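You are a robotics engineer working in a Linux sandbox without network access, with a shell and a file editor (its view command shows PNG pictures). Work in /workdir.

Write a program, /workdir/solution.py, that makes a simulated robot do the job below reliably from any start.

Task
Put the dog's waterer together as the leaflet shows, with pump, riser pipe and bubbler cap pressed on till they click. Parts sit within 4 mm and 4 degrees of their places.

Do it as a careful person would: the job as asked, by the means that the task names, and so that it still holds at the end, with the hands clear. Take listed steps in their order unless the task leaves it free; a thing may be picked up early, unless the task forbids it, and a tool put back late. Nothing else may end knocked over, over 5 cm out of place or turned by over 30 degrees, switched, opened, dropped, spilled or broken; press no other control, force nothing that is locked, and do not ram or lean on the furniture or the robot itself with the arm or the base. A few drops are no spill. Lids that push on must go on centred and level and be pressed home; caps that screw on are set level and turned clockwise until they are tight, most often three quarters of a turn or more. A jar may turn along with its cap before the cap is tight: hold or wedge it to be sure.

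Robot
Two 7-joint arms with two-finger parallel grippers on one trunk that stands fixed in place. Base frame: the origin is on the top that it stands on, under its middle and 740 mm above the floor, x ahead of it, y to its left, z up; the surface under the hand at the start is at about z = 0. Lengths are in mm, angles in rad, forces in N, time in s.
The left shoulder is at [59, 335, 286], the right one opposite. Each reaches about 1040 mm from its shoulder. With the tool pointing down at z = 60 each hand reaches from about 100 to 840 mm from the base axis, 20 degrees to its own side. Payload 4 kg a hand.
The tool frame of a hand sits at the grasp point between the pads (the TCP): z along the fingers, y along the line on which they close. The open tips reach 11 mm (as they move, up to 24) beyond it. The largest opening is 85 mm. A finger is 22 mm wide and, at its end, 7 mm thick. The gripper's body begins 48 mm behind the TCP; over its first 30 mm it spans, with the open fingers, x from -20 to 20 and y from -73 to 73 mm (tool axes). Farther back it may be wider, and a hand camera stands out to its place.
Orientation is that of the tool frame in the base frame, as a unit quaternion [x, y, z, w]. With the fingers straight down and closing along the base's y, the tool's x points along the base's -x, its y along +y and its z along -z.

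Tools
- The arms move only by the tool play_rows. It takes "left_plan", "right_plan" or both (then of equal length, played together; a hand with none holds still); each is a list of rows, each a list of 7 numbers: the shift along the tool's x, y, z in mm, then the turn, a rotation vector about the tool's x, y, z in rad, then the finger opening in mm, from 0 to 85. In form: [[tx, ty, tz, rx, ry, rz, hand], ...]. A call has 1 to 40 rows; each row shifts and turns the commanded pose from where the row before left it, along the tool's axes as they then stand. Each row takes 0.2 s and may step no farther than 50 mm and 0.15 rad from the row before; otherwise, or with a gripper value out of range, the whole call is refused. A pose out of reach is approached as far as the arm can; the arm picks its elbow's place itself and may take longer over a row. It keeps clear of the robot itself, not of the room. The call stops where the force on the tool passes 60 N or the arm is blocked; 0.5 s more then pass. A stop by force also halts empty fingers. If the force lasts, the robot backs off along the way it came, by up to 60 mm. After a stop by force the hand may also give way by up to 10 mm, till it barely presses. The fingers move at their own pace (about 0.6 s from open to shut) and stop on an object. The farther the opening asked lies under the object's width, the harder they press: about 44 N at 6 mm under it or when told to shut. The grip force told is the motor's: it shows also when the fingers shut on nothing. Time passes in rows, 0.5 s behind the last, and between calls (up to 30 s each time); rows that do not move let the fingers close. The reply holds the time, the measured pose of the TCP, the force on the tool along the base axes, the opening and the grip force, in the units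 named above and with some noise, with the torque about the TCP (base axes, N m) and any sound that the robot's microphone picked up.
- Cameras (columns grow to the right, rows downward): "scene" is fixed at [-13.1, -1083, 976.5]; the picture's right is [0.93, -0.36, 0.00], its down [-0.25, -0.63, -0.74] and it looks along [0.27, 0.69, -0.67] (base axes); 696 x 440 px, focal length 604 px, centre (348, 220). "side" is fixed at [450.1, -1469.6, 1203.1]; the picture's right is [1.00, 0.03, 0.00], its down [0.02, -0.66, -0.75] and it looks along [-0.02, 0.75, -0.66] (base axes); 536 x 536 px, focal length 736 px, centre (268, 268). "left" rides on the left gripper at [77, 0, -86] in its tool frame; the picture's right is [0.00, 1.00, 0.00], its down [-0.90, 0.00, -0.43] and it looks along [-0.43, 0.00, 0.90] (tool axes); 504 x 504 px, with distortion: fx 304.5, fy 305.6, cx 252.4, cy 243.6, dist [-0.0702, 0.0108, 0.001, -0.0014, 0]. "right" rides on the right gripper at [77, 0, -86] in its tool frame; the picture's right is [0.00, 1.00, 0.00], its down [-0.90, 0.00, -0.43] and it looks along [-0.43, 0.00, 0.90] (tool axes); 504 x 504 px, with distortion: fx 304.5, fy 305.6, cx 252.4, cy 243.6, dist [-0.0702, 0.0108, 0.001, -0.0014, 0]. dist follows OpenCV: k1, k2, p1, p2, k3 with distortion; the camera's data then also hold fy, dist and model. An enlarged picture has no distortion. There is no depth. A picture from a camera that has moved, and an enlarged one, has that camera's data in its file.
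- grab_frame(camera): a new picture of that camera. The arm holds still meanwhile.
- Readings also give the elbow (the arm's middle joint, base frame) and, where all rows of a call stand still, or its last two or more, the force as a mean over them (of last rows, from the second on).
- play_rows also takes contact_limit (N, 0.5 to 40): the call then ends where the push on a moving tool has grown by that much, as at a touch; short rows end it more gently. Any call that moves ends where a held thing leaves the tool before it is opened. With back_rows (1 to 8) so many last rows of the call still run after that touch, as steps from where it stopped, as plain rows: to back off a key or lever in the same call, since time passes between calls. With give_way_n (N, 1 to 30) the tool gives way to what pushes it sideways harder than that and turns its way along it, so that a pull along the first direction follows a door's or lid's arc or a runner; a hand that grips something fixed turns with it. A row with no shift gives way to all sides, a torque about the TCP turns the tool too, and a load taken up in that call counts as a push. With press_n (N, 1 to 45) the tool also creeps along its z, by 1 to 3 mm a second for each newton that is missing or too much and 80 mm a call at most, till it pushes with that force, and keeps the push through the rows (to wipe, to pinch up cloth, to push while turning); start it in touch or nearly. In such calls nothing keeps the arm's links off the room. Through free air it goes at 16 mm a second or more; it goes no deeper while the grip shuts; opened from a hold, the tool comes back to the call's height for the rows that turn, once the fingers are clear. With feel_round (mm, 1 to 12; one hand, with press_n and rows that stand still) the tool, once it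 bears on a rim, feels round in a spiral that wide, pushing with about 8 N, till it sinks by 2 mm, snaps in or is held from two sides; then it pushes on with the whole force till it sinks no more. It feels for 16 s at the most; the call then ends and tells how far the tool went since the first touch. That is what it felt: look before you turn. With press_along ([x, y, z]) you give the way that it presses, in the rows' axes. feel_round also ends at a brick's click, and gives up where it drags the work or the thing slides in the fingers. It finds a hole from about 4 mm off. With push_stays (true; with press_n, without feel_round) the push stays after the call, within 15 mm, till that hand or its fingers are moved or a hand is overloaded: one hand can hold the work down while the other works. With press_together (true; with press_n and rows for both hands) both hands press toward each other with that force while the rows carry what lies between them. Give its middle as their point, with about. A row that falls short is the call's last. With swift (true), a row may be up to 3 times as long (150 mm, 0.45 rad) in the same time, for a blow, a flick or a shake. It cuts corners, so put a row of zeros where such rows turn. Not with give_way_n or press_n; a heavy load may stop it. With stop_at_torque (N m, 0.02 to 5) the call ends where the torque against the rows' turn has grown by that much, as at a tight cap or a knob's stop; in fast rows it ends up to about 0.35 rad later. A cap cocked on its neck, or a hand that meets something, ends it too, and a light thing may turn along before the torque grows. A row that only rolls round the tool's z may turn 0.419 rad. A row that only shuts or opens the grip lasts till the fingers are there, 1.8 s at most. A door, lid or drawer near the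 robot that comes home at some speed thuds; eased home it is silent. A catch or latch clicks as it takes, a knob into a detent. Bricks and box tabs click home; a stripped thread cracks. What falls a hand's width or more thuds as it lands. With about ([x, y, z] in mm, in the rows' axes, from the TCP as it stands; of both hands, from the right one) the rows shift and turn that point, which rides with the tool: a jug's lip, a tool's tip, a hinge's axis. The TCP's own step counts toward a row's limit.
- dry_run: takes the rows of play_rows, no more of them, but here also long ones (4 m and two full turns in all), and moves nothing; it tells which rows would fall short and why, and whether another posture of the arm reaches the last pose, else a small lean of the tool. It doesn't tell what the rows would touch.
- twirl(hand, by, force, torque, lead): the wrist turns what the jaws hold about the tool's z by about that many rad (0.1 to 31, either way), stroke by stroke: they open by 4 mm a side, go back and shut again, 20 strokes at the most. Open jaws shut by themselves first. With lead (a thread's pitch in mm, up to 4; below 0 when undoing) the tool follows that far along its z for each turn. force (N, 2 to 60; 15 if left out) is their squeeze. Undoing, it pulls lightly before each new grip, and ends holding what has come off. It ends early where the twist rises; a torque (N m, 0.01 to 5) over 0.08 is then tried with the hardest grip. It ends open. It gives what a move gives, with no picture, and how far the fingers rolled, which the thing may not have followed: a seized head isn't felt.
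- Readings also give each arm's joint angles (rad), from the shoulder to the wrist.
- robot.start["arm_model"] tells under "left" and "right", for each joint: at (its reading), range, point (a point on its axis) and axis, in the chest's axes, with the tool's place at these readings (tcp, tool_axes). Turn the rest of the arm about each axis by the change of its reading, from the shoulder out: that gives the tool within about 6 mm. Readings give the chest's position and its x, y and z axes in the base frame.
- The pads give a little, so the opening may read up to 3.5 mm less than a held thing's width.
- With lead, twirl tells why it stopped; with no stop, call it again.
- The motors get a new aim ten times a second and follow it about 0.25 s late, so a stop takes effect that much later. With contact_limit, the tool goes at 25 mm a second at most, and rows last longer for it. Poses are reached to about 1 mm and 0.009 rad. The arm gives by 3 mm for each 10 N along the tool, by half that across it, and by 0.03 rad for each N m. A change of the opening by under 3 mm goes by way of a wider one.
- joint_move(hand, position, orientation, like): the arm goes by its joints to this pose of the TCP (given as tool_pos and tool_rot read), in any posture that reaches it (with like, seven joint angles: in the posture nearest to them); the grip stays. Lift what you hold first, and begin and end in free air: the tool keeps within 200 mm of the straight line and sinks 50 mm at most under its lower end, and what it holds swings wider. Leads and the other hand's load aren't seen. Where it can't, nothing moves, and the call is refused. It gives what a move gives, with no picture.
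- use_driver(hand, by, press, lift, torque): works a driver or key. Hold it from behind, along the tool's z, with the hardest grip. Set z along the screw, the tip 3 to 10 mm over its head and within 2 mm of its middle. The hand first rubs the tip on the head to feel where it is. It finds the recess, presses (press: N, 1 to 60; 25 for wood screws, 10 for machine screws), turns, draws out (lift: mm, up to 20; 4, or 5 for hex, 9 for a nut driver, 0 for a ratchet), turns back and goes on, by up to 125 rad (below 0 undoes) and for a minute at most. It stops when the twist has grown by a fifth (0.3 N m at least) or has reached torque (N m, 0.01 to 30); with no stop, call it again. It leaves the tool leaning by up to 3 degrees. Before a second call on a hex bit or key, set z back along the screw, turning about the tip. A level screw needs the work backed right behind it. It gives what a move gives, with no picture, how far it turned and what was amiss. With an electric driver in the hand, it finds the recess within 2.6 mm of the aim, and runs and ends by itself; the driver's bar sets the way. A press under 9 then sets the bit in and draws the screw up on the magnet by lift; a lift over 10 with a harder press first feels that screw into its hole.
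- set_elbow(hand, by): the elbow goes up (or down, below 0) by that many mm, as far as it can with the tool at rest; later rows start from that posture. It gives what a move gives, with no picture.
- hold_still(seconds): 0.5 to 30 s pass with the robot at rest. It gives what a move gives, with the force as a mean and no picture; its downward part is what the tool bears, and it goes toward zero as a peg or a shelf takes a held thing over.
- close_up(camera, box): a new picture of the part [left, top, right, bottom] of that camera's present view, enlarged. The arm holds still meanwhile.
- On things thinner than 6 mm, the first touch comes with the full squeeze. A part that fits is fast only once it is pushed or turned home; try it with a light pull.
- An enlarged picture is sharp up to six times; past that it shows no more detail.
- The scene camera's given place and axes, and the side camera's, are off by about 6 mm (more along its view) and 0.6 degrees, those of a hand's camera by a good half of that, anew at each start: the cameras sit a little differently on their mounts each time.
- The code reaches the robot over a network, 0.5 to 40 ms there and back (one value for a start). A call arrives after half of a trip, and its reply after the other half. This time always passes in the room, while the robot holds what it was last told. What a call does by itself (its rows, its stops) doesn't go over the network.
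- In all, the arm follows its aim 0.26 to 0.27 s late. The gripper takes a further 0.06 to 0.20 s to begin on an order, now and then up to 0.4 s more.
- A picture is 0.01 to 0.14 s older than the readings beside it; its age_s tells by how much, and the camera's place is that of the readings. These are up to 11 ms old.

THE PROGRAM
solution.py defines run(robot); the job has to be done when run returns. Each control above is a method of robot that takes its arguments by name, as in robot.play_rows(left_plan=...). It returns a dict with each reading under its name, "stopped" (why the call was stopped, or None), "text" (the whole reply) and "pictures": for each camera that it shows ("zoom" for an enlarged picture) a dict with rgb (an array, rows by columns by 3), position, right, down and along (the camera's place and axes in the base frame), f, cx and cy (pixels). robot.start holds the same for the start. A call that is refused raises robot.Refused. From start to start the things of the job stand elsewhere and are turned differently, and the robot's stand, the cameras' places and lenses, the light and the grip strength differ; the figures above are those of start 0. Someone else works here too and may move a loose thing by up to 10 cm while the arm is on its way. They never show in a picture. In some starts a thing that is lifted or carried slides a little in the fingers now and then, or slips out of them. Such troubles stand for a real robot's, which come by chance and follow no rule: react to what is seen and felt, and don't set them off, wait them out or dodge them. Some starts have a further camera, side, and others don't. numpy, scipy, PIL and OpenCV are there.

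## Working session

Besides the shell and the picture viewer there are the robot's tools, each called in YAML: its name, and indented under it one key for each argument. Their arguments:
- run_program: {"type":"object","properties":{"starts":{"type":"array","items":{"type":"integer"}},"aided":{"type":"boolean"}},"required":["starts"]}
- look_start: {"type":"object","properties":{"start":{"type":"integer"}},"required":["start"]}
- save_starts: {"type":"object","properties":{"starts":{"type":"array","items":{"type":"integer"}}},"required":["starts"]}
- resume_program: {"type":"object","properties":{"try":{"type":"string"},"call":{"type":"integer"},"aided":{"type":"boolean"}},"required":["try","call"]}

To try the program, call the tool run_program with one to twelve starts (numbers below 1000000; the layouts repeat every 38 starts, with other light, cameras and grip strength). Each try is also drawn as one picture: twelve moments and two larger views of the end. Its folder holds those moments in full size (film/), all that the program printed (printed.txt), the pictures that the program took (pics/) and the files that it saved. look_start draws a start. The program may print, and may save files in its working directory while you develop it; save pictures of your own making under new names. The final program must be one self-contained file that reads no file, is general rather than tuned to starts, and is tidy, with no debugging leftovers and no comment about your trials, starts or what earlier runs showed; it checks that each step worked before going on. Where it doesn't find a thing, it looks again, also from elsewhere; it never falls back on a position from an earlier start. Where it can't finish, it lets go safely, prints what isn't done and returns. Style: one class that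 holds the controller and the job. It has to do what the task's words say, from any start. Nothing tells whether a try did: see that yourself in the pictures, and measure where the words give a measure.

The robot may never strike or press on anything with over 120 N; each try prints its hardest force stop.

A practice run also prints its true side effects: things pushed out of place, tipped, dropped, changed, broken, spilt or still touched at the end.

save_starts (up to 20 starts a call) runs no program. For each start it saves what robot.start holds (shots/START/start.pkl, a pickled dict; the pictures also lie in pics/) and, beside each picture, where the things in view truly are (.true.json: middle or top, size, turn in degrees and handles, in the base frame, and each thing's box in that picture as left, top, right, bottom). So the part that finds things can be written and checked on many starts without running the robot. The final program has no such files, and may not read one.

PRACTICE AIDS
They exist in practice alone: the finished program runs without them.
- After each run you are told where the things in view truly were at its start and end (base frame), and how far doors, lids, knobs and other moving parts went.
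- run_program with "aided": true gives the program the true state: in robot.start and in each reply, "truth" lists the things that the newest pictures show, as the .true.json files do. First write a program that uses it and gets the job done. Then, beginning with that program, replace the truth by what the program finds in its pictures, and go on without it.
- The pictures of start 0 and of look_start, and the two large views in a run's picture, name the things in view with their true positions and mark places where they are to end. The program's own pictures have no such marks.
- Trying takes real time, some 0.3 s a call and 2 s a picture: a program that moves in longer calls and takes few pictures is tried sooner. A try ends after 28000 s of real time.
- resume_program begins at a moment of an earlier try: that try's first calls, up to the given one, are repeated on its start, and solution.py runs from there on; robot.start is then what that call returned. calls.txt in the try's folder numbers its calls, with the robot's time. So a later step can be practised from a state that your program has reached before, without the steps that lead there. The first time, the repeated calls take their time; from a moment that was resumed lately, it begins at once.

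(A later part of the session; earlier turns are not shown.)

View /workdir/v/a.png

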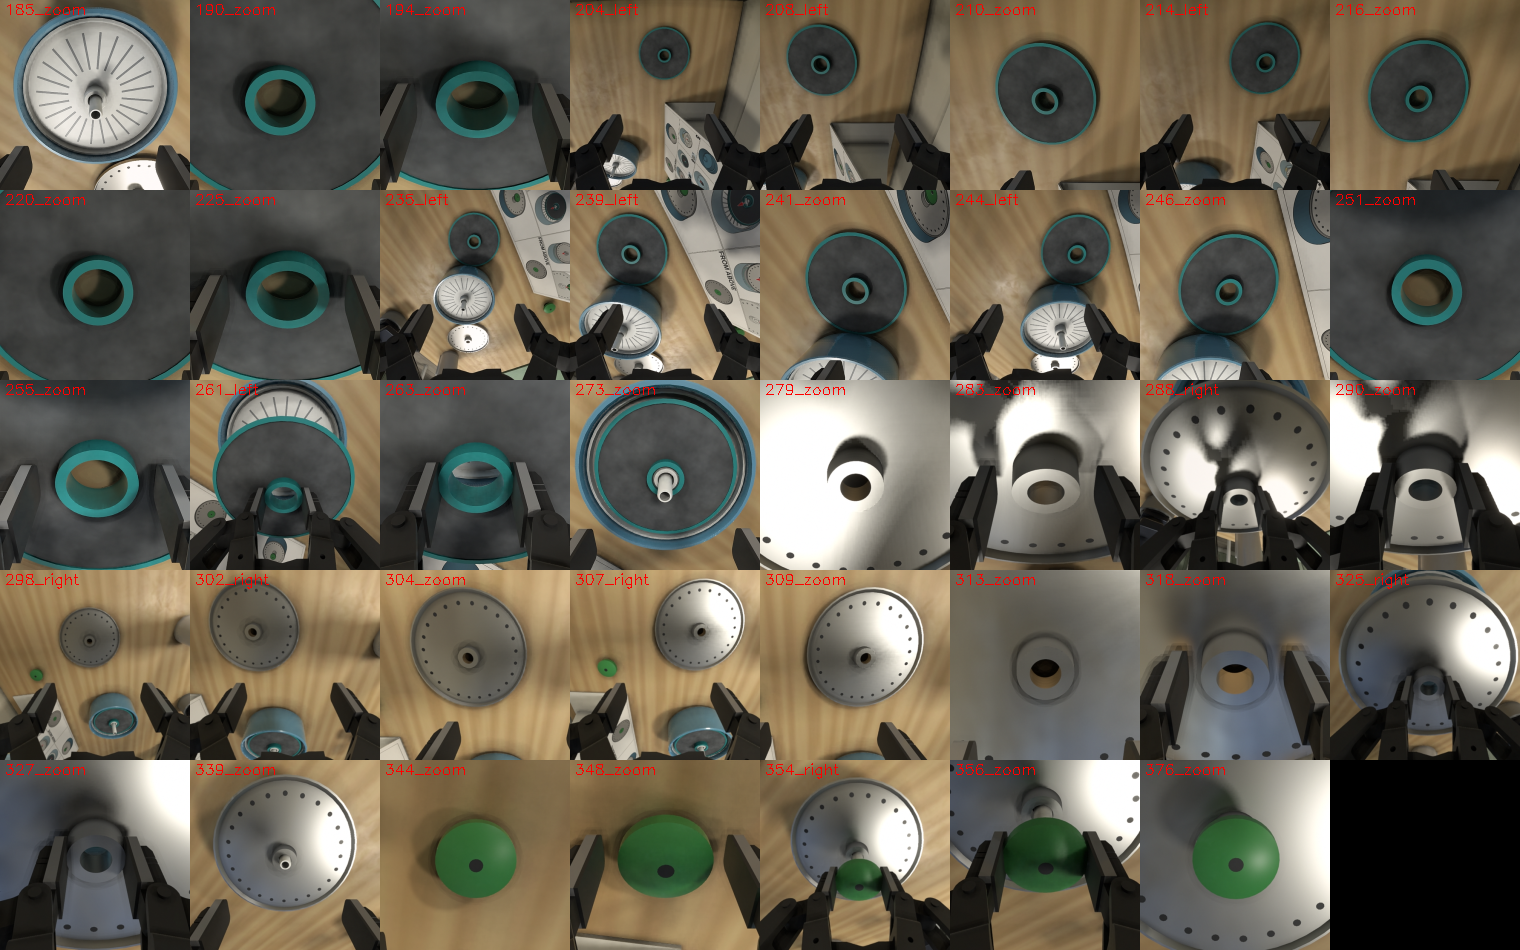

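run_program:
  starts: [338,339,340,341,342,343,344,345,346,347,348,349]

```text
start 338: the program ran to its end; ended at 372 s after 252 calls; force stops 0; side effects: none; picture: runs/043_start338/film.png
truly, at the start (base frame, mm): waterer basin middle [360.0, -80.0, 40.0], turned -18.0 degrees; foam ring middle [465.0, -570.0, 12.0], turned -155.0 degrees; filter tray middle [401.0, 149.0, 10.0], turned -90.0 degrees; carbon filter middle [444.0, 369.0, 9.0], turned -159.0 degrees; drinking dish middle [318.0, -320.0, 12.0], turned 176.0 degrees; waterer pump middle [487.0, -246.0, 21.0], turned 134.0 degrees; riser pipe middle [507.0, -339.0, 38.0], turned 62.0 degrees; bubbler cap middle [520.0, -476.0, 13.0], turned -83.0 degrees; dog waterer leaflet middle [667.0, -88.0, 133.0], turned -88.0 degrees
truly, at the end (base frame, mm): waterer basin middle [360.0, -80.0, 40.0], turned -18.0 degrees; foam ring middle [360.0, -81.0, 25.0], turned -85.0 degrees; filter tray middle [360.0, -81.0, 68.0], turned -119.0 degrees; carbon filter middle [359.0, -81.0, 70.0], turned 141.0 degrees; drinking dish middle [361.0, -80.0, 86.0], turned -144.0 degrees; waterer pump middle [360.0, -80.0, 29.0], turned 163.0 degrees; riser pipe middle [360.0, -80.0, 76.0], turned 101.0 degrees; bubbler cap middle [360.0, -80.0, 115.0], turned -23.0 degrees
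The waterer is put together.

start 339: the program ran to its end; ended at 478 s after 326 calls; force stops 0; side effects: none; picture: runs/043_start339/film.png
truly, at the start (base frame, mm): waterer basin middle [389.0, -41.0, 40.0], turned -91.0 degrees; foam ring middle [574.0, -280.0, 12.0], turned 23.0 degrees; filter tray middle [314.0, 236.0, 10.0], turned -89.0 degrees; carbon filter middle [507.0, 401.0, 9.0], turned 4.0 degrees; drinking dish middle [280.0, -279.0, 12.0], turned -68.0 degrees; waterer pump middle [526.0, -370.0, 21.0], turned 152.0 degrees; riser pipe middle [505.0, -183.0, 38.0], turned 105.0 degrees; bubbler cap middle [500.0, -498.0, 13.0], turned -25.0 degrees; dog waterer leaflet middle [645.0, 47.0, 133.0], turned -91.0 degrees
truly, at the end (base frame, mm): waterer basin middle [389.0, -41.0, 40.0], turned -91.0 degrees; foam ring middle [389.0, -40.0, 25.0], turned 55.0 degrees; filter tray middle [387.0, -42.0, 68.0], turned -125.0 degrees; carbon filter middle [387.0, -42.0, 70.0], turned -55.0 degrees; drinking dish middle [389.0, -40.0, 86.0], turned -35.0 degrees; waterer pump middle [389.0, -41.0, 29.0], turned -157.0 degrees; riser pipe middle [389.0, -41.0, 76.0], turned 125.0 degrees; bubbler cap middle [389.0, -41.0, 115.0], turned 34.0 degrees
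The dish: it is not where it was seen.
The waterer is put together.

start 340: the program ran to its end; ended at 448 s after 295 calls; force stops 0; side effects: none; picture: runs/043_start340/film.png
truly, at the start (base frame, mm): waterer basin middle [374.0, -59.0, 40.0], turned -113.0 degrees; foam ring middle [398.0, -512.0, 12.0], turned -173.0 degrees; filter tray middle [214.0, 188.0, 10.0], turned -86.0 degrees; carbon filter middle [539.0, 420.0, 9.0], turned -46.0 degrees; drinking dish middle [312.0, -300.0, 12.0], turned 2.0 degrees; waterer pump middle [478.0, -269.0, 21.0], turned 3.0 degrees; riser pipe middle [475.0, -417.0, 38.0], turned -43.0 degrees; bubbler cap middle [163.0, -352.0, 13.0], turned 19.0 degrees; dog waterer leaflet middle [654.0, 39.0, 133.0], turned -93.0 degrees
truly, at the end (base frame, mm): waterer basin middle [374.0, -59.0, 40.0], turned -113.0 degrees; foam ring middle [374.0, -59.0, 25.0], turned -102.0 degrees; filter tray middle [373.0, -60.0, 68.0], turned -95.0 degrees; carbon filter middle [374.0, -60.0, 70.0], turned -106.0 degrees; drinking dish middle [375.0, -58.0, 86.0], turned 32.0 degrees; waterer pump middle [374.0, -59.0, 29.0], turned 33.0 degrees; riser pipe middle [374.0, -59.0, 76.0], turned 7.0 degrees; bubbler cap middle [374.0, -59.0, 115.0], turned 69.0 degrees
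The cap: it is not where it was seen.
The waterer is put together.

start 341: the program ran to its end; ended at 387 s after 261 calls; force stops 0; side effects: none; picture: runs/043_start341/film.png
truly, at the start (base frame, mm): waterer basin middle [280.0, -146.0, 40.0], turned 71.0 degrees; foam ring middle [422.0, -402.0, 12.0], turned 100.0 degrees; filter tray middle [173.0, 123.0, 10.0], turned -70.0 degrees; carbon filter middle [486.0, 222.0, 9.0], turned -86.0 degrees; drinking dish middle [256.0, -441.0, 12.0], turned 85.0 degrees; waterer pump middle [440.0, -673.0, 21.0], turned -5.0 degrees; riser pipe middle [300.0, -632.0, 38.0], turned -125.0 degrees; bubbler cap middle [549.0, -398.0, 13.0], turned 171.0 degrees; dog waterer leaflet middle [562.0, -111.0, 133.0], turned -88.0 degrees
truly, at the end (base frame, mm): waterer basin middle [280.0, -146.0, 40.0], turned 71.0 degrees; foam ring middle [280.0, -146.0, 25.0], turned 140.0 degrees; filter tray middle [280.0, -146.0, 68.0], turned -71.0 degrees; carbon filter middle [280.0, -146.0, 70.0], turned -136.0 degrees; drinking dish middle [280.0, -145.0, 86.0], turned 155.0 degrees; waterer pump middle [280.0, -146.0, 29.0], turned 74.0 degrees; riser pipe middle [280.0, -146.0, 76.0], turned -35.0 degrees; bubbler cap middle [280.0, -146.0, 115.0], turned -138.0 degrees; dog waterer leaflet middle [562.0, -111.0, 133.0], turned -88.0 degrees
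The waterer is put together.

start 342: the program ran to its end; ended at 428 s after 277 calls; force stops 0; side effects: none; picture: runs/043_start342/film.png
truly, at the start (base frame, mm): waterer basin middle [350.0, -17.0, 40.0], turned 98.0 degrees; foam ring middle [588.0, -334.0, 12.0], turned 70.0 degrees; filter tray middle [330.0, 195.0, 10.0], turned -90.0 degrees; carbon filter middle [499.0, 427.0, 9.0], turned 132.0 degrees; drinking dish middle [345.0, -294.0, 12.0], turned -53.0 degrees; waterer pump middle [510.0, -517.0, 21.0], turned 77.0 degrees; riser pipe middle [503.0, -54.0, 38.0], turned -17.0 degrees; bubbler cap middle [419.0, -488.0, 13.0], turned 169.0 degrees; dog waterer leaflet middle [658.0, 6.0, 133.0], turned -87.0 degrees
truly, at the end (base frame, mm): waterer basin middle [350.0, -17.0, 40.0], turned 98.0 degrees; foam ring middle [350.0, -17.0, 25.0], turned 121.0 degrees; filter tray middle [350.0, -17.0, 68.0], turned -111.0 degrees; carbon filter middle [350.0, -17.0, 70.0], turned 72.0 degrees; drinking dish middle [349.0, -17.0, 86.0], turned -14.0 degrees; waterer pump middle [350.0, -17.0, 29.0], turned 165.0 degrees; riser pipe middle [350.0, -17.0, 76.0], turned 3.0 degrees; bubbler cap middle [350.0, -17.0, 115.0], turned -121.0 degrees
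The pump: it is not where it was seen.
The waterer is put together.

start 343: the program ran to its end; ended at 368 s after 242 calls; force stops 0; side effects: none; picture: runs/043_start343/film.png
truly, at the start (base frame, mm): waterer basin middle [257.0, -70.0, 40.0], turned -95.0 degrees; foam ring middle [539.0, -463.0, 12.0], turned -12.0 degrees; filter tray middle [192.0, 154.0, 10.0], turned -7.0 degrees; carbon filter middle [473.0, 390.0, 9.0], turned 135.0 degrees; drinking dish middle [253.0, -341.0, 12.0], turned 61.0 degrees; waterer pump middle [494.0, -254.0, 21.0], turned -29.0 degrees; riser pipe middle [422.0, -413.0, 38.0], turned 152.0 degrees; bubbler cap middle [527.0, -336.0, 13.0], turned -126.0 degrees; dog waterer leaflet middle [578.0, 42.0, 133.0], turned -90.0 degrees
truly, at the end (base frame, mm): waterer basin middle [257.0, -70.0, 40.0], turned -95.0 degrees; foam ring middle [257.0, -69.0, 25.0], turned 58.0 degrees; filter tray middle [257.0, -69.0, 68.0], turned -27.0 degrees; carbon filter middle [257.0, -70.0, 70.0], turned 65.0 degrees; drinking dish middle [257.0, -69.0, 86.0], turned 120.0 degrees; waterer pump middle [257.0, -70.0, 29.0], turned 15.0 degrees; riser pipe middle [257.0, -70.0, 76.0], turned -138.0 degrees; bubbler cap middle [257.0, -70.0, 115.0], turned -74.0 degrees; dog waterer leaflet middle [578.0, 42.0, 133.0], turned -90.0 degrees
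The waterer is put together.

start 344: the program ran to its end; ended at 423 s after 276 calls; force stops 0; side effects: none; picture: runs/043_start344/film.png
truly, at the start (base frame, mm): waterer basin middle [407.0, -63.0, 40.0], turned 4.0 degrees; foam ring middle [614.0, -310.0, 12.0], turned 118.0 degrees; filter tray middle [251.0, 223.0, 10.0], turned -96.0 degrees; carbon filter middle [526.0, 435.0, 9.0], turned 108.0 degrees; drinking dish middle [334.0, -298.0, 12.0], turned -1.0 degrees; waterer pump middle [172.0, -407.0, 21.0], turned -135.0 degrees; riser pipe middle [233.0, -72.0, 38.0], turned -143.0 degrees; bubbler cap middle [412.0, -455.0, 13.0], turned 96.0 degrees; dog waterer leaflet middle [654.0, 27.0, 133.0], turned -84.0 degrees
truly, at the end (base frame, mm): waterer basin middle [407.0, -63.0, 40.0], turned 4.0 degrees; foam ring middle [407.0, -63.0, 25.0], turned 158.0 degrees; filter tray middle [407.0, -63.0, 68.0], turned -106.0 degrees; carbon filter middle [408.0, -63.0, 70.0], turned 48.0 degrees; drinking dish middle [406.0, -63.0, 86.0], turned 28.0 degrees; waterer pump middle [407.0, -63.0, 29.0], turned -64.0 degrees; riser pipe middle [407.0, -63.0, 76.0], turned -163.0 degrees; bubbler cap middle [407.0, -63.0, 115.0], turned 157.0 degrees
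The waterer is put together.

start 345: the program ran to its end; ended at 415 s after 267 calls; force stops 0; side effects: none; picture: runs/043_start345/film.png
truly, at the start (base frame, mm): waterer basin middle [337.0, -21.0, 40.0], turned -90.0 degrees; foam ring middle [430.0, -469.0, 12.0], turned 18.0 degrees; filter tray middle [260.0, 194.0, 10.0], turned -99.0 degrees; carbon filter middle [529.0, 415.0, 9.0], turned 157.0 degrees; drinking dish middle [280.0, -268.0, 12.0], turned -132.0 degrees; waterer pump middle [573.0, -301.0, 21.0], turned -119.0 degrees; riser pipe middle [485.0, -239.0, 38.0], turned -111.0 degrees; bubbler cap middle [193.0, -457.0, 13.0], turned -65.0 degrees; dog waterer leaflet middle [608.0, 34.0, 133.0], turned -78.0 degrees
truly, at the end (base frame, mm): waterer basin middle [337.0, -21.0, 40.0], turned -90.0 degrees; foam ring middle [336.0, -20.0, 25.0], turned 98.0 degrees; filter tray middle [336.0, -20.0, 68.0], turned -120.0 degrees; carbon filter middle [336.0, -20.0, 70.0], turned 96.0 degrees; drinking dish middle [336.0, -20.0, 86.0], turned -105.0 degrees; waterer pump middle [337.0, -21.0, 29.0], turned -79.0 degrees; riser pipe middle [337.0, -21.0, 76.0], turned -73.0 degrees; bubbler cap middle [337.0, -21.0, 115.0], turned 20.0 degrees; dog waterer leaflet middle [608.0, 34.0, 133.0], turned -78.0 degrees
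The waterer is put together.

start 346: the program ran to its end; ended at 386 s after 250 calls; force stops 0; side effects: none; picture: runs/043_start346/film.png
truly, at the start (base frame, mm): waterer basin middle [369.0, -28.0, 40.0], turned -5.0 degrees; foam ring middle [699.0, -317.0, 12.0], turned -6.0 degrees; filter tray middle [329.0, 180.0, 10.0], turned -90.0 degrees; carbon filter middle [301.0, 433.0, 9.0], turned 6.0 degrees; drinking dish middle [257.0, -271.0, 12.0], turned -70.0 degrees; waterer pump middle [531.0, -531.0, 21.0], turned 155.0 degrees; riser pipe middle [495.0, -241.0, 38.0], turned 46.0 degrees; bubbler cap middle [454.0, -468.0, 13.0], turned -134.0 degrees; dog waterer leaflet middle [621.0, 58.0, 133.0], turned -90.0 degrees
truly, at the end (base frame, mm): waterer basin middle [369.0, -28.0, 40.0], turned -5.0 degrees; foam ring middle [369.0, -29.0, 25.0], turned 34.0 degrees; filter tray middle [369.0, -29.0, 68.0], turned -110.0 degrees; carbon filter middle [370.0, -30.0, 70.0], turned -64.0 degrees; drinking dish middle [370.0, -27.0, 86.0], turned -39.0 degrees; waterer pump middle [369.0, -28.0, 29.0], turned -135.0 degrees; riser pipe middle [369.0, -28.0, 76.0], turned 76.0 degrees; bubbler cap middle [369.0, -28.0, 115.0], turned -74.0 degrees; dog waterer leaflet middle [621.0, 58.0, 133.0], turned -90.0 degrees
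The waterer is put together.

start 347: the program ran to its end; ended at 419 s after 289 calls; force stops 0; side effects: none; picture: runs/043_start347/film.png
truly, at the start (base frame, mm): waterer basin middle [381.0, -123.0, 40.0], turned 88.0 degrees; foam ring middle [348.0, -638.0, 12.0], turned 43.0 degrees; filter tray middle [221.0, 159.0, 10.0], turned 58.0 degrees; carbon filter middle [493.0, 311.0, 9.0], turned 172.0 degrees; drinking dish middle [302.0, -378.0, 12.0], turned -83.0 degrees; waterer pump middle [499.0, -500.0, 21.0], turned 128.0 degrees; riser pipe middle [422.0, 61.0, 38.0], turned 76.0 degrees; bubbler cap middle [452.0, -268.0, 13.0], turned -5.0 degrees; dog waterer leaflet middle [644.0, -40.0, 133.0], turned -82.0 degrees
truly, at the end (base frame, mm): waterer basin middle [381.0, -123.0, 40.0], turned 88.0 degrees; foam ring middle [381.0, -123.0, 25.0], turned 135.0 degrees; filter tray middle [380.0, -125.0, 68.0], turned 55.0 degrees; carbon filter middle [380.0, -125.0, 70.0], turned 118.0 degrees; drinking dish middle [380.0, -123.0, 86.0], turned -44.0 degrees; waterer pump middle [381.0, -123.0, 29.0], turned 178.0 degrees; riser pipe middle [381.0, -123.0, 76.0], turned 57.0 degrees; bubbler cap middle [381.0, -123.0, 115.0], turned 16.0 degrees
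The filter: the left hand was stopped: stopped in row 9 (left hand): the held thing left the tool; the commanded pose is now the measured one.
The waterer is put together.

start 348: the program ran to its end; ended at 381 s after 249 calls; force stops 0; side effects: none; picture: runs/043_start348/film.png
truly, at the start (base frame, mm): waterer basin middle [368.0, 31.0, 40.0], turned -96.0 degrees; foam ring middle [549.0, -369.0, 12.0], turned 11.0 degrees; filter tray middle [331.0, 249.0, 10.0], turned -95.0 degrees; carbon filter middle [490.0, 486.0, 9.0], turned 115.0 degrees; drinking dish middle [261.0, -207.0, 12.0], turned -92.0 degrees; waterer pump middle [264.0, -380.0, 21.0], turned 26.0 degrees; riser pipe middle [509.0, 192.0, 38.0], turned 2.0 degrees; bubbler cap middle [375.0, -404.0, 13.0], turned 28.0 degrees; dog waterer leaflet middle [662.0, 109.0, 133.0], turned -89.0 degrees
truly, at the end (base frame, mm): waterer basin middle [368.0, 31.0, 40.0], turned -96.0 degrees; foam ring middle [368.0, 30.0, 25.0], turned 61.0 degrees; filter tray middle [368.0, 31.0, 68.0], turned -125.0 degrees; carbon filter middle [369.0, 31.0, 70.0], turned 55.0 degrees; drinking dish middle [368.0, 32.0, 86.0], turned -72.0 degrees; waterer pump middle [368.0, 31.0, 29.0], turned 96.0 degrees; riser pipe middle [368.0, 31.0, 76.0], turned -28.0 degrees; bubbler cap middle [368.0, 31.0, 115.0], turned 88.0 degrees; dog waterer leaflet middle [662.0, 109.0, 133.0], turned -89.0 degrees
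The waterer is put together.

start 349: the program ran to its end; ended at 390 s after 253 calls; force stops 0; side effects: none; picture: runs/043_start349/film.png
truly, at the start (base frame, mm): waterer basin middle [350.0, -130.0, 40.0], turned -90.0 degrees; foam ring middle [414.0, -311.0, 12.0], turned 82.0 degrees; filter tray middle [319.0, 94.0, 10.0], turned 0.0 degrees; carbon filter middle [495.0, 315.0, 9.0], turned 134.0 degrees; drinking dish middle [239.0, -379.0, 12.0], turned 102.0 degrees; waterer pump middle [165.0, -550.0, 21.0], turned -138.0 degrees; riser pipe middle [475.0, -404.0, 38.0], turned 128.0 degrees; bubbler cap middle [465.0, -549.0, 13.0], turned 154.0 degrees; dog waterer leaflet middle [584.0, -109.0, 133.0], turned -84.0 degrees
truly, at the end (base frame, mm): waterer basin middle [350.0, -130.0, 40.0], turned -90.0 degrees; foam ring middle [350.0, -129.0, 25.0], turned 112.0 degrees; filter tray middle [351.0, -130.0, 68.0], turned -19.0 degrees; carbon filter middle [351.0, -130.0, 70.0], turned 73.0 degrees; drinking dish middle [351.0, -130.0, 86.0], turned 151.0 degrees; waterer pump middle [350.0, -130.0, 29.0], turned -38.0 degrees; riser pipe middle [350.0, -130.0, 76.0], turned 167.0 degrees; bubbler cap middle [350.0, -130.0, 115.0], turned -145.0 degrees; dog waterer leaflet middle [584.0, -109.0, 133.0], turned -84.0 degrees
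The waterer is put together.
```

run_program:
  starts: [350,351,352,353,354,355,356,357,358,359,360,362]

```text
start 350: the program ran to its end; ended at 450 s after 289 calls; force stops 0; side effects: none; picture: runs/044_start350/film.png
truly, at the start (base frame, mm): waterer basin middle [225.0, -21.0, 40.0], turned -98.0 degrees; foam ring middle [520.0, -506.0, 12.0], turned -134.0 degrees; filter tray middle [314.0, 210.0, 10.0], turned -99.0 degrees; carbon filter middle [343.0, 450.0, 9.0], turned 79.0 degrees; drinking dish middle [293.0, -281.0, 12.0], turned -96.0 degrees; waterer pump middle [267.0, -472.0, 21.0], turned -3.0 degrees; riser pipe middle [407.0, 77.0, 38.0], turned -42.0 degrees; bubbler cap middle [476.0, -354.0, 13.0], turned -169.0 degrees; dog waterer leaflet middle [617.0, 2.0, 133.0], turned -98.0 degrees
truly, at the end (base frame, mm): waterer basin middle [225.0, -21.0, 40.0], turned -98.0 degrees; foam ring middle [225.0, -22.0, 25.0], turned -43.0 degrees; filter tray middle [225.0, -22.0, 68.0], turned -138.0 degrees; carbon filter middle [225.0, -22.0, 70.0], turned 3.0 degrees; drinking dish middle [224.0, -22.0, 86.0], turned -46.0 degrees; waterer pump middle [225.0, -21.0, 29.0], turned 97.0 degrees; riser pipe middle [225.0, -21.0, 76.0], turned -73.0 degrees; bubbler cap middle [225.0, -21.0, 115.0], turned -100.0 degrees
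The filter: it is not between the fingers.
The waterer is put together.

start 351: the program ran to its end; ended at 437 s after 290 calls; force stops 0; side effects: none; picture: runs/044_start351/film.png
truly, at the start (base frame, mm): waterer basin middle [257.0, -124.0, 40.0], turned 6.0 degrees; foam ring middle [450.0, -390.0, 12.0], turned -76.0 degrees; filter tray middle [202.0, 104.0, 10.0], turned -102.0 degrees; carbon filter middle [367.0, 324.0, 9.0], turned 72.0 degrees; drinking dish middle [289.0, -393.0, 12.0], turned -84.0 degrees; waterer pump middle [43.0, -446.0, 21.0], turned 138.0 degrees; riser pipe middle [266.0, -534.0, 38.0], turned 140.0 degrees; bubbler cap middle [198.0, -570.0, 13.0], turned -159.0 degrees; dog waterer leaflet middle [551.0, -49.0, 133.0], turned -85.0 degrees
truly, at the end (base frame, mm): waterer basin middle [257.0, -124.0, 40.0], turned 6.0 degrees; filter tray middle [258.0, -124.0, 68.0], turned -112.0 degrees; carbon filter middle [259.0, -124.0, 70.0], turned 2.0 degrees; drinking dish middle [257.0, -123.0, 86.0], turned -25.0 degrees; waterer pump middle [257.0, -124.0, 29.0], turned -112.0 degrees; riser pipe middle [257.0, -124.0, 76.0], turned -128.0 degrees; bubbler cap middle [257.0, -124.0, 115.0], turned -50.0 degrees
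The dish: it is not where it was seen.
The waterer is put together.

start 352: the program ran to its end; ended at 414 s after 272 calls; force stops 0; side effects: none; picture: runs/044_start352/film.png
truly, at the start (base frame, mm): waterer basin middle [367.0, -133.0, 40.0], turned -111.0 degrees; foam ring middle [428.0, -554.0, 12.0], turned -53.0 degrees; filter tray middle [165.0, 138.0, 10.0], turned -14.0 degrees; carbon filter middle [396.0, 182.0, 9.0], turned -104.0 degrees; drinking dish middle [264.0, -380.0, 12.0], turned 2.0 degrees; waterer pump middle [525.0, -333.0, 21.0], turned -113.0 degrees; riser pipe middle [546.0, -578.0, 38.0], turned 138.0 degrees; bubbler cap middle [514.0, -468.0, 13.0], turned -158.0 degrees; dog waterer leaflet middle [665.0, -78.0, 133.0], turned -89.0 degrees
truly, at the end (base frame, mm): waterer basin middle [367.0, -133.0, 40.0], turned -111.0 degrees; foam ring middle [368.0, -134.0, 25.0], turned 7.0 degrees; filter tray middle [367.0, -133.0, 68.0], turned -14.0 degrees; carbon filter middle [367.0, -133.0, 70.0], turned -134.0 degrees; drinking dish middle [368.0, -133.0, 86.0], turned 63.0 degrees; waterer pump middle [367.0, -133.0, 29.0], turned -84.0 degrees; riser pipe middle [367.0, -133.0, 76.0], turned -163.0 degrees; bubbler cap middle [367.0, -133.0, 115.0], turned -109.0 degrees
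The dish: it is not where it was seen.
The waterer is put together.

start 353: the program ran to its end; ended at 406 s after 258 calls; force stops 0; side effects: none; picture: runs/044_start353/film.png
truly, at the start (base frame, mm): waterer basin middle [216.0, -122.0, 40.0], turned 81.0 degrees; foam ring middle [457.0, -516.0, 12.0], turned 50.0 degrees; filter tray middle [256.0, 113.0, 10.0], turned -98.0 degrees; carbon filter middle [403.0, 361.0, 9.0], turned 9.0 degrees; drinking dish middle [286.0, -362.0, 12.0], turned -100.0 degrees; waterer pump middle [516.0, -432.0, 21.0], turned -23.0 degrees; riser pipe middle [372.0, -213.0, 38.0], turned -99.0 degrees; bubbler cap middle [226.0, -517.0, 13.0], turned -18.0 degrees; dog waterer leaflet middle [548.0, -99.0, 133.0], turned -86.0 degrees
truly, at the end (base frame, mm): waterer basin middle [216.0, -122.0, 40.0], turned 81.0 degrees; foam ring middle [216.0, -122.0, 25.0], turned 130.0 degrees; filter tray middle [216.0, -121.0, 68.0], turned -118.0 degrees; carbon filter middle [217.0, -121.0, 70.0], turned -72.0 degrees; drinking dish middle [216.0, -121.0, 86.0], turned -40.0 degrees; waterer pump middle [216.0, -122.0, 29.0], turned 46.0 degrees; riser pipe middle [216.0, -122.0, 76.0], turned -70.0 degrees; bubbler cap middle [216.0, -122.0, 115.0], turned 82.0 degrees; dog waterer leaflet middle [548.0, -99.0, 133.0], turned -86.0 degrees
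The waterer is put together.

start 354: the program ran to its end; ended at 404 s after 281 calls; force stops 0; side effects: none; picture: runs/044_start354/film.png
truly, at the start (base frame, mm): waterer basin middle [335.0, -133.0, 40.0], turned -92.0 degrees; foam ring middle [289.0, -592.0, 12.0], turned -177.0 degrees; filter tray middle [340.0, 103.0, 10.0], turned -23.0 degrees; carbon filter middle [448.0, 339.0, 9.0], turned -114.0 degrees; drinking dish middle [356.0, -391.0, 12.0], turned -97.0 degrees; waterer pump middle [523.0, -327.0, 21.0], turned -65.0 degrees; riser pipe middle [503.0, -113.0, 38.0], turned -152.0 degrees; bubbler cap middle [601.0, -424.0, 13.0], turned -106.0 degrees; dog waterer leaflet middle [674.0, -60.0, 133.0], turned -90.0 degrees
truly, at the end (base frame, mm): waterer basin middle [335.0, -133.0, 40.0], turned -92.0 degrees; foam ring middle [334.0, -133.0, 25.0], turned -98.0 degrees; filter tray middle [335.0, -134.0, 68.0], turned -43.0 degrees; carbon filter middle [335.0, -133.0, 70.0], turned -174.0 degrees; drinking dish middle [335.0, -134.0, 86.0], turned -47.0 degrees; waterer pump middle [335.0, -133.0, 29.0], turned -34.0 degrees; riser pipe middle [335.0, -133.0, 76.0], turned -132.0 degrees; bubbler cap middle [335.0, -133.0, 115.0], turned -56.0 degrees
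The tray: it is not where it was seen.
The waterer is put together.

start 355: the program ran to its end; ended at 156 s after 62 calls; force stops 0; side effects: none; picture: runs/044_start355/film.png
truly, at the start (base frame, mm): waterer basin middle [337.0, -64.0, 40.0], turned 3.0 degrees; foam ring middle [60.0, -428.0, 12.0], turned 156.0 degrees; filter tray middle [200.0, 178.0, 10.0], turned -87.0 degrees; carbon filter middle [408.0, 357.0, 9.0], turned 8.0 degrees; drinking dish middle [266.0, -309.0, 12.0], turned -101.0 degrees; waterer pump middle [307.0, -511.0, 21.0], turned -143.0 degrees; riser pipe middle [552.0, -272.0, 38.0], turned -44.0 degrees; bubbler cap middle [435.0, -323.0, 13.0], turned 43.0 degrees; dog waterer leaflet middle [623.0, -10.0, 133.0], turned -89.0 degrees
truly, at the end (base frame, mm): waterer basin middle [337.0, -64.0, 40.0], turned 3.0 degrees; foam ring middle [60.0, -428.0, 12.0], turned 156.0 degrees; filter tray middle [200.0, 178.0, 10.0], turned -87.0 degrees; carbon filter middle [408.0, 357.0, 9.0], turned 8.0 degrees; drinking dish middle [266.0, -309.0, 12.0], turned -101.0 degrees; waterer pump middle [307.0, -511.0, 21.0], turned -143.0 degrees; riser pipe middle [552.0, -272.0, 38.0], turned -44.0 degrees; bubbler cap middle [435.0, -323.0, 13.0], turned 43.0 degrees
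Stopped: cannot find the pipe.
Not put in: pump, ring, pipe, tray, filter, dish, cap.

start 356: the program ran to its end; ended at 410 s after 278 calls; force stops 0; side effects: none; picture: runs/044_start356/film.png
truly, at the start (base frame, mm): waterer basin middle [259.0, 5.0, 40.0], turned -90.0 degrees; foam ring middle [421.0, -213.0, 12.0], turned 37.0 degrees; filter tray middle [246.0, 267.0, 10.0], turned -171.0 degrees; carbon filter middle [310.0, 484.0, 9.0], turned -95.0 degrees; drinking dish middle [222.0, -225.0, 12.0], turned -93.0 degrees; waterer pump middle [295.0, -420.0, 21.0], turned 17.0 degrees; riser pipe middle [394.0, -47.0, 38.0], turned 87.0 degrees; bubbler cap middle [534.0, -238.0, 13.0], turned 179.0 degrees; dog waterer leaflet middle [558.0, 160.0, 133.0], turned -89.0 degrees
truly, at the end (base frame, mm): waterer basin middle [259.0, 5.0, 40.0], turned -90.0 degrees; foam ring middle [259.0, 6.0, 25.0], turned 77.0 degrees; filter tray middle [258.0, 5.0, 68.0], turned 139.0 degrees; carbon filter middle [259.0, 5.0, 70.0], turned 175.0 degrees; drinking dish middle [258.0, 5.0, 86.0], turned -112.0 degrees; waterer pump middle [259.0, 5.0, 29.0], turned 97.0 degrees; riser pipe middle [259.0, 5.0, 76.0], turned 107.0 degrees; bubbler cap middle [259.0, 5.0, 115.0], turned -131.0 degrees; dog waterer leaflet middle [558.0, 160.0, 133.0], turned -89.0 degrees
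The waterer is put together.

start 357: the program ran to its end; ended at 462 s after 307 calls; force stops 0; side effects: none; picture: runs/044_start357/film.png
truly, at the start (base frame, mm): waterer basin middle [336.0, -31.0, 40.0], turned -95.0 degrees; foam ring middle [608.0, -245.0, 12.0], turned 110.0 degrees; filter tray middle [310.0, 210.0, 10.0], turned -81.0 degrees; carbon filter middle [497.0, 431.0, 9.0], turned 164.0 degrees; drinking dish middle [357.0, -432.0, 12.0], turned 82.0 degrees; waterer pump middle [522.0, -403.0, 21.0], turned -58.0 degrees; riser pipe middle [472.0, -9.0, 38.0], turned 79.0 degrees; bubbler cap middle [515.0, -159.0, 13.0], turned 8.0 degrees; dog waterer leaflet middle [658.0, 61.0, 133.0], turned -89.0 degrees
truly, at the end (base frame, mm): waterer basin middle [336.0, -31.0, 40.0], turned -95.0 degrees; foam ring middle [337.0, -31.0, 25.0], turned 142.0 degrees; filter tray middle [336.0, -31.0, 68.0], turned -118.0 degrees; carbon filter middle [336.0, -31.0, 70.0], turned 94.0 degrees; drinking dish middle [336.0, -31.0, 86.0], turned 148.0 degrees; waterer pump middle [336.0, -31.0, 29.0], turned 2.0 degrees; riser pipe middle [336.0, -31.0, 76.0], turned 83.0 degrees; bubbler cap middle [336.0, -31.0, 115.0], turned 38.0 degrees
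The dish: the right hand was stopped: stopped in row 8 (right hand): the held thing left the tool; the commanded pose is now the measured one.
The dish: it is not between the fingers.
The waterer is put together.

start 358: the program ran to its end; ended at 377 s after 254 calls; force stops 0; side effects: none; picture: runs/044_start358/film.png
truly, at the start (base frame, mm): waterer basin middle [215.0, -141.0, 40.0], turned -95.0 degrees; foam ring middle [430.0, -350.0, 12.0], turned 109.0 degrees; filter tray middle [192.0, 86.0, 10.0], turned -95.0 degrees; carbon filter middle [307.0, 327.0, 9.0], turned 16.0 degrees; drinking dish middle [234.0, -358.0, 12.0], turned -90.0 degrees; waterer pump middle [498.0, -564.0, 21.0], turned -81.0 degrees; riser pipe middle [395.0, -439.0, 38.0], turned -120.0 degrees; bubbler cap middle [262.0, -524.0, 13.0], turned -142.0 degrees; dog waterer leaflet middle [490.0, -55.0, 133.0], turned -100.0 degrees
truly, at the end (base frame, mm): waterer basin middle [215.0, -141.0, 40.0], turned -95.0 degrees; foam ring middle [214.0, -140.0, 25.0], turned 159.0 degrees; filter tray middle [215.0, -141.0, 68.0], turned -105.0 degrees; carbon filter middle [215.0, -141.0, 70.0], turned -54.0 degrees; drinking dish middle [215.0, -140.0, 86.0], turned -31.0 degrees; waterer pump middle [215.0, -141.0, 29.0], turned -1.0 degrees; riser pipe middle [215.0, -141.0, 76.0], turned -49.0 degrees; bubbler cap middle [215.0, -141.0, 115.0], turned -52.0 degrees; dog waterer leaflet middle [490.0, -55.0, 133.0], turned -100.0 degrees
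The waterer is put together.

start 359: the program ran to its end; ended at 396 s after 279 calls; force stops 0; side effects: none; picture: runs/044_start359/film.png
truly, at the start (base frame, mm): waterer basin middle [353.0, -130.0, 40.0], turned -77.0 degrees; foam ring middle [696.0, -415.0, 12.0], turned 106.0 degrees; filter tray middle [365.0, 117.0, 10.0], turned 110.0 degrees; carbon filter middle [363.0, 331.0, 9.0], turned -7.0 degrees; drinking dish middle [292.0, -372.0, 12.0], turned -88.0 degrees; waterer pump middle [121.0, -499.0, 21.0], turned -76.0 degrees; riser pipe middle [543.0, -196.0, 38.0], turned -157.0 degrees; bubbler cap middle [446.0, -534.0, 13.0], turned -126.0 degrees; dog waterer leaflet middle [674.0, -60.0, 133.0], turned -90.0 degrees
truly, at the end (base frame, mm): waterer basin middle [353.0, -130.0, 40.0], turned -77.0 degrees; foam ring middle [352.0, -130.0, 25.0], turned 146.0 degrees; filter tray middle [354.0, -131.0, 68.0], turned 85.0 degrees; carbon filter middle [355.0, -130.0, 70.0], turned -71.0 degrees; drinking dish middle [353.0, -131.0, 86.0], turned -48.0 degrees; waterer pump middle [353.0, -130.0, 29.0], turned 34.0 degrees; riser pipe middle [353.0, -130.0, 76.0], turned -136.0 degrees; bubbler cap middle [353.0, -130.0, 115.0], turned -67.0 degrees
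The tray: the left hand was stopped: stopped in row 8 (left hand): the held thing left the tool; the commanded pose is now the measured one.
The waterer is put together.

start 360: the program ran to its end; ended at 420 s after 274 calls; force stops 0; side effects: none; picture: runs/044_start360/film.png
truly, at the start (base frame, mm): waterer basin middle [329.0, -177.0, 40.0], turned -79.0 degrees; foam ring middle [567.0, -552.0, 12.0], turned -174.0 degrees; filter tray middle [182.0, 99.0, 10.0], turned -33.0 degrees; carbon filter middle [484.0, 120.0, 9.0], turned -21.0 degrees; drinking dish middle [345.0, -434.0, 12.0], turned -110.0 degrees; waterer pump middle [341.0, -637.0, 21.0], turned 9.0 degrees; riser pipe middle [432.0, -585.0, 38.0], turned -1.0 degrees; bubbler cap middle [188.0, -645.0, 13.0], turned -127.0 degrees; dog waterer leaflet middle [598.0, -230.0, 133.0], turned -93.0 degrees
truly, at the end (base frame, mm): waterer basin middle [329.0, -177.0, 40.0], turned -79.0 degrees; foam ring middle [328.0, -177.0, 25.0], turned -123.0 degrees; filter tray middle [329.0, -177.0, 68.0], turned -33.0 degrees; carbon filter middle [328.0, -176.0, 70.0], turned -61.0 degrees; drinking dish middle [329.0, -177.0, 86.0], turned -60.0 degrees; waterer pump middle [329.0, -177.0, 29.0], turned 89.0 degrees; riser pipe middle [329.0, -177.0, 76.0], turned 59.0 degrees; bubbler cap middle [329.0, -177.0, 115.0], turned -14.0 degrees; dog waterer leaflet middle [598.0, -230.0, 133.0], turned -93.0 degrees
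The cap: it is not where it was seen.
The waterer is put together.

start 362: the program ran to its end; ended at 439 s after 299 calls; force stops 0; side effects: none; picture: runs/044_start362/film.png
truly, at the start (base frame, mm): waterer basin middle [366.0, -159.0, 40.0], turned -94.0 degrees; foam ring middle [91.0, -444.0, 12.0], turned 8.0 degrees; filter tray middle [385.0, 54.0, 10.0], turned -2.0 degrees; carbon filter middle [249.0, 291.0, 9.0], turned 119.0 degrees; drinking dish middle [286.0, -386.0, 12.0], turned -81.0 degrees; waterer pump middle [473.0, -444.0, 21.0], turned 35.0 degrees; riser pipe middle [208.0, -164.0, 38.0], turned 146.0 degrees; bubbler cap middle [293.0, -589.0, 13.0], turned 24.0 degrees; dog waterer leaflet middle [602.0, -40.0, 133.0], turned -91.0 degrees
truly, at the end (base frame, mm): waterer basin middle [366.0, -159.0, 40.0], turned -94.0 degrees; foam ring middle [366.0, -158.0, 25.0], turned 118.0 degrees; filter tray middle [366.0, -159.0, 68.0], turned -22.0 degrees; carbon filter middle [366.0, -159.0, 70.0], turned 69.0 degrees; drinking dish middle [366.0, -159.0, 86.0], turned -41.0 degrees; waterer pump middle [366.0, -159.0, 29.0], turned 85.0 degrees; riser pipe middle [366.0, -159.0, 76.0], turned 126.0 degrees; bubbler cap middle [366.0, -159.0, 115.0], turned 105.0 degrees
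The pump: the fingers did not get all the way to it.
The waterer is put together.
```

```bash
cd /workdir; ls runs/044_start355/pics/*.png | xargs -n1 basename | tr '\n' ' '; python - <<'EOF'
import glob,cv2,numpy as np
fs=[f for f in sorted(glob.glob('/workdir/runs/044_start355/pics/*.png')) if ('left' in f or 'right' in f)]
a=[]
for f in fs:
    x=cv2.resize(cv2.imread(f),(400,400),interpolation=cv2.INTER_AREA); cv2.putText(x,f.split('/')[-1][:-4],(4,14),0,.5,(0,0,255),1); a.append(x)
while len(a)%4: a.append(a[0]*0)
cv2.imwrite('/workdir/v/a.png',np.vstack([np.hstack(a[i:i+4]) for i in range(0,len(a),4)]))
EOF
```

```text
000_left.png 000_right.png 000_scene.png 000_side.png 006_left.png 011_right.png 015_right.png 020_zoom.png 024_zoom.png 027_zoom.png 031_zoom.png 036_zoom.png 040_zoom.png 043_zoom.png 047_zoom.png 051_right.png 055_left.png 059_right.png 063_left.png 068_right.png 072_right.png 075_left.png 
```

View /workdir/v/a.png

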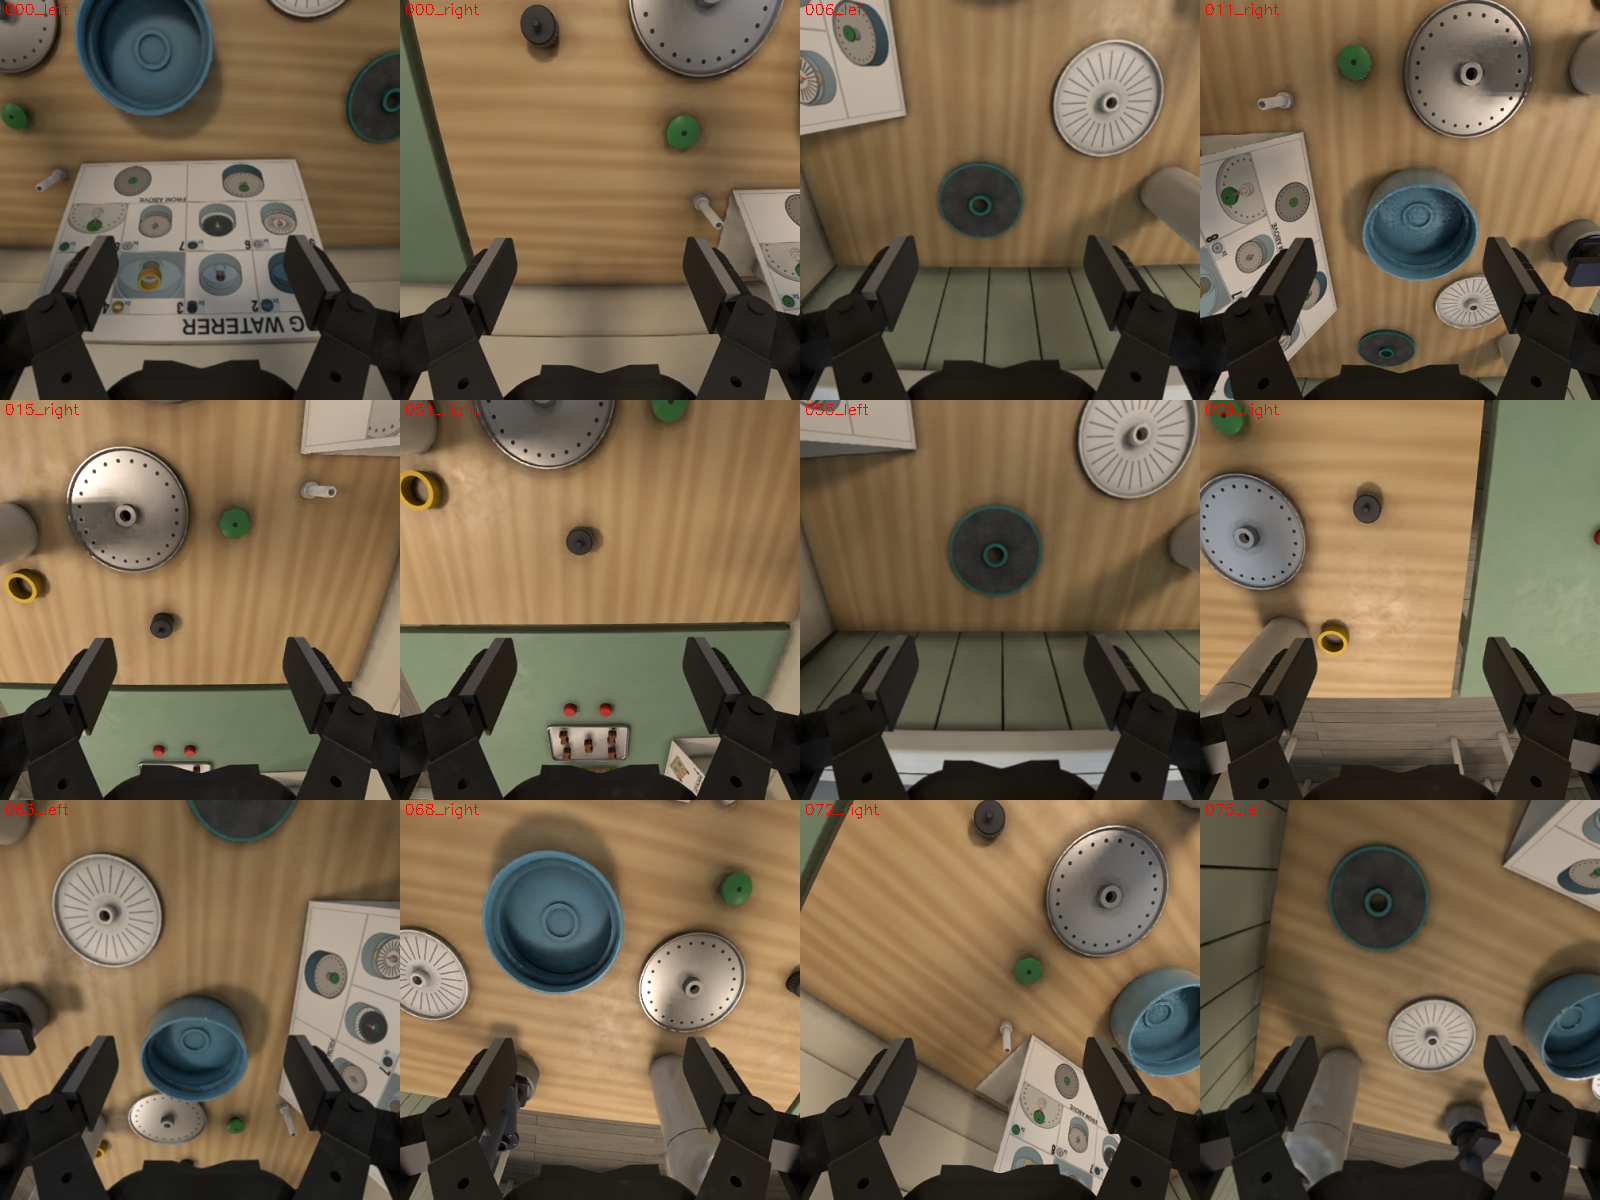

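save_starts:
  starts: [355]

```text
shots/355: start.pkl, pics/000_scene.true.json, pics/000_right.true.json, pics/000_left.true.json, pics/000_side.true.json
```

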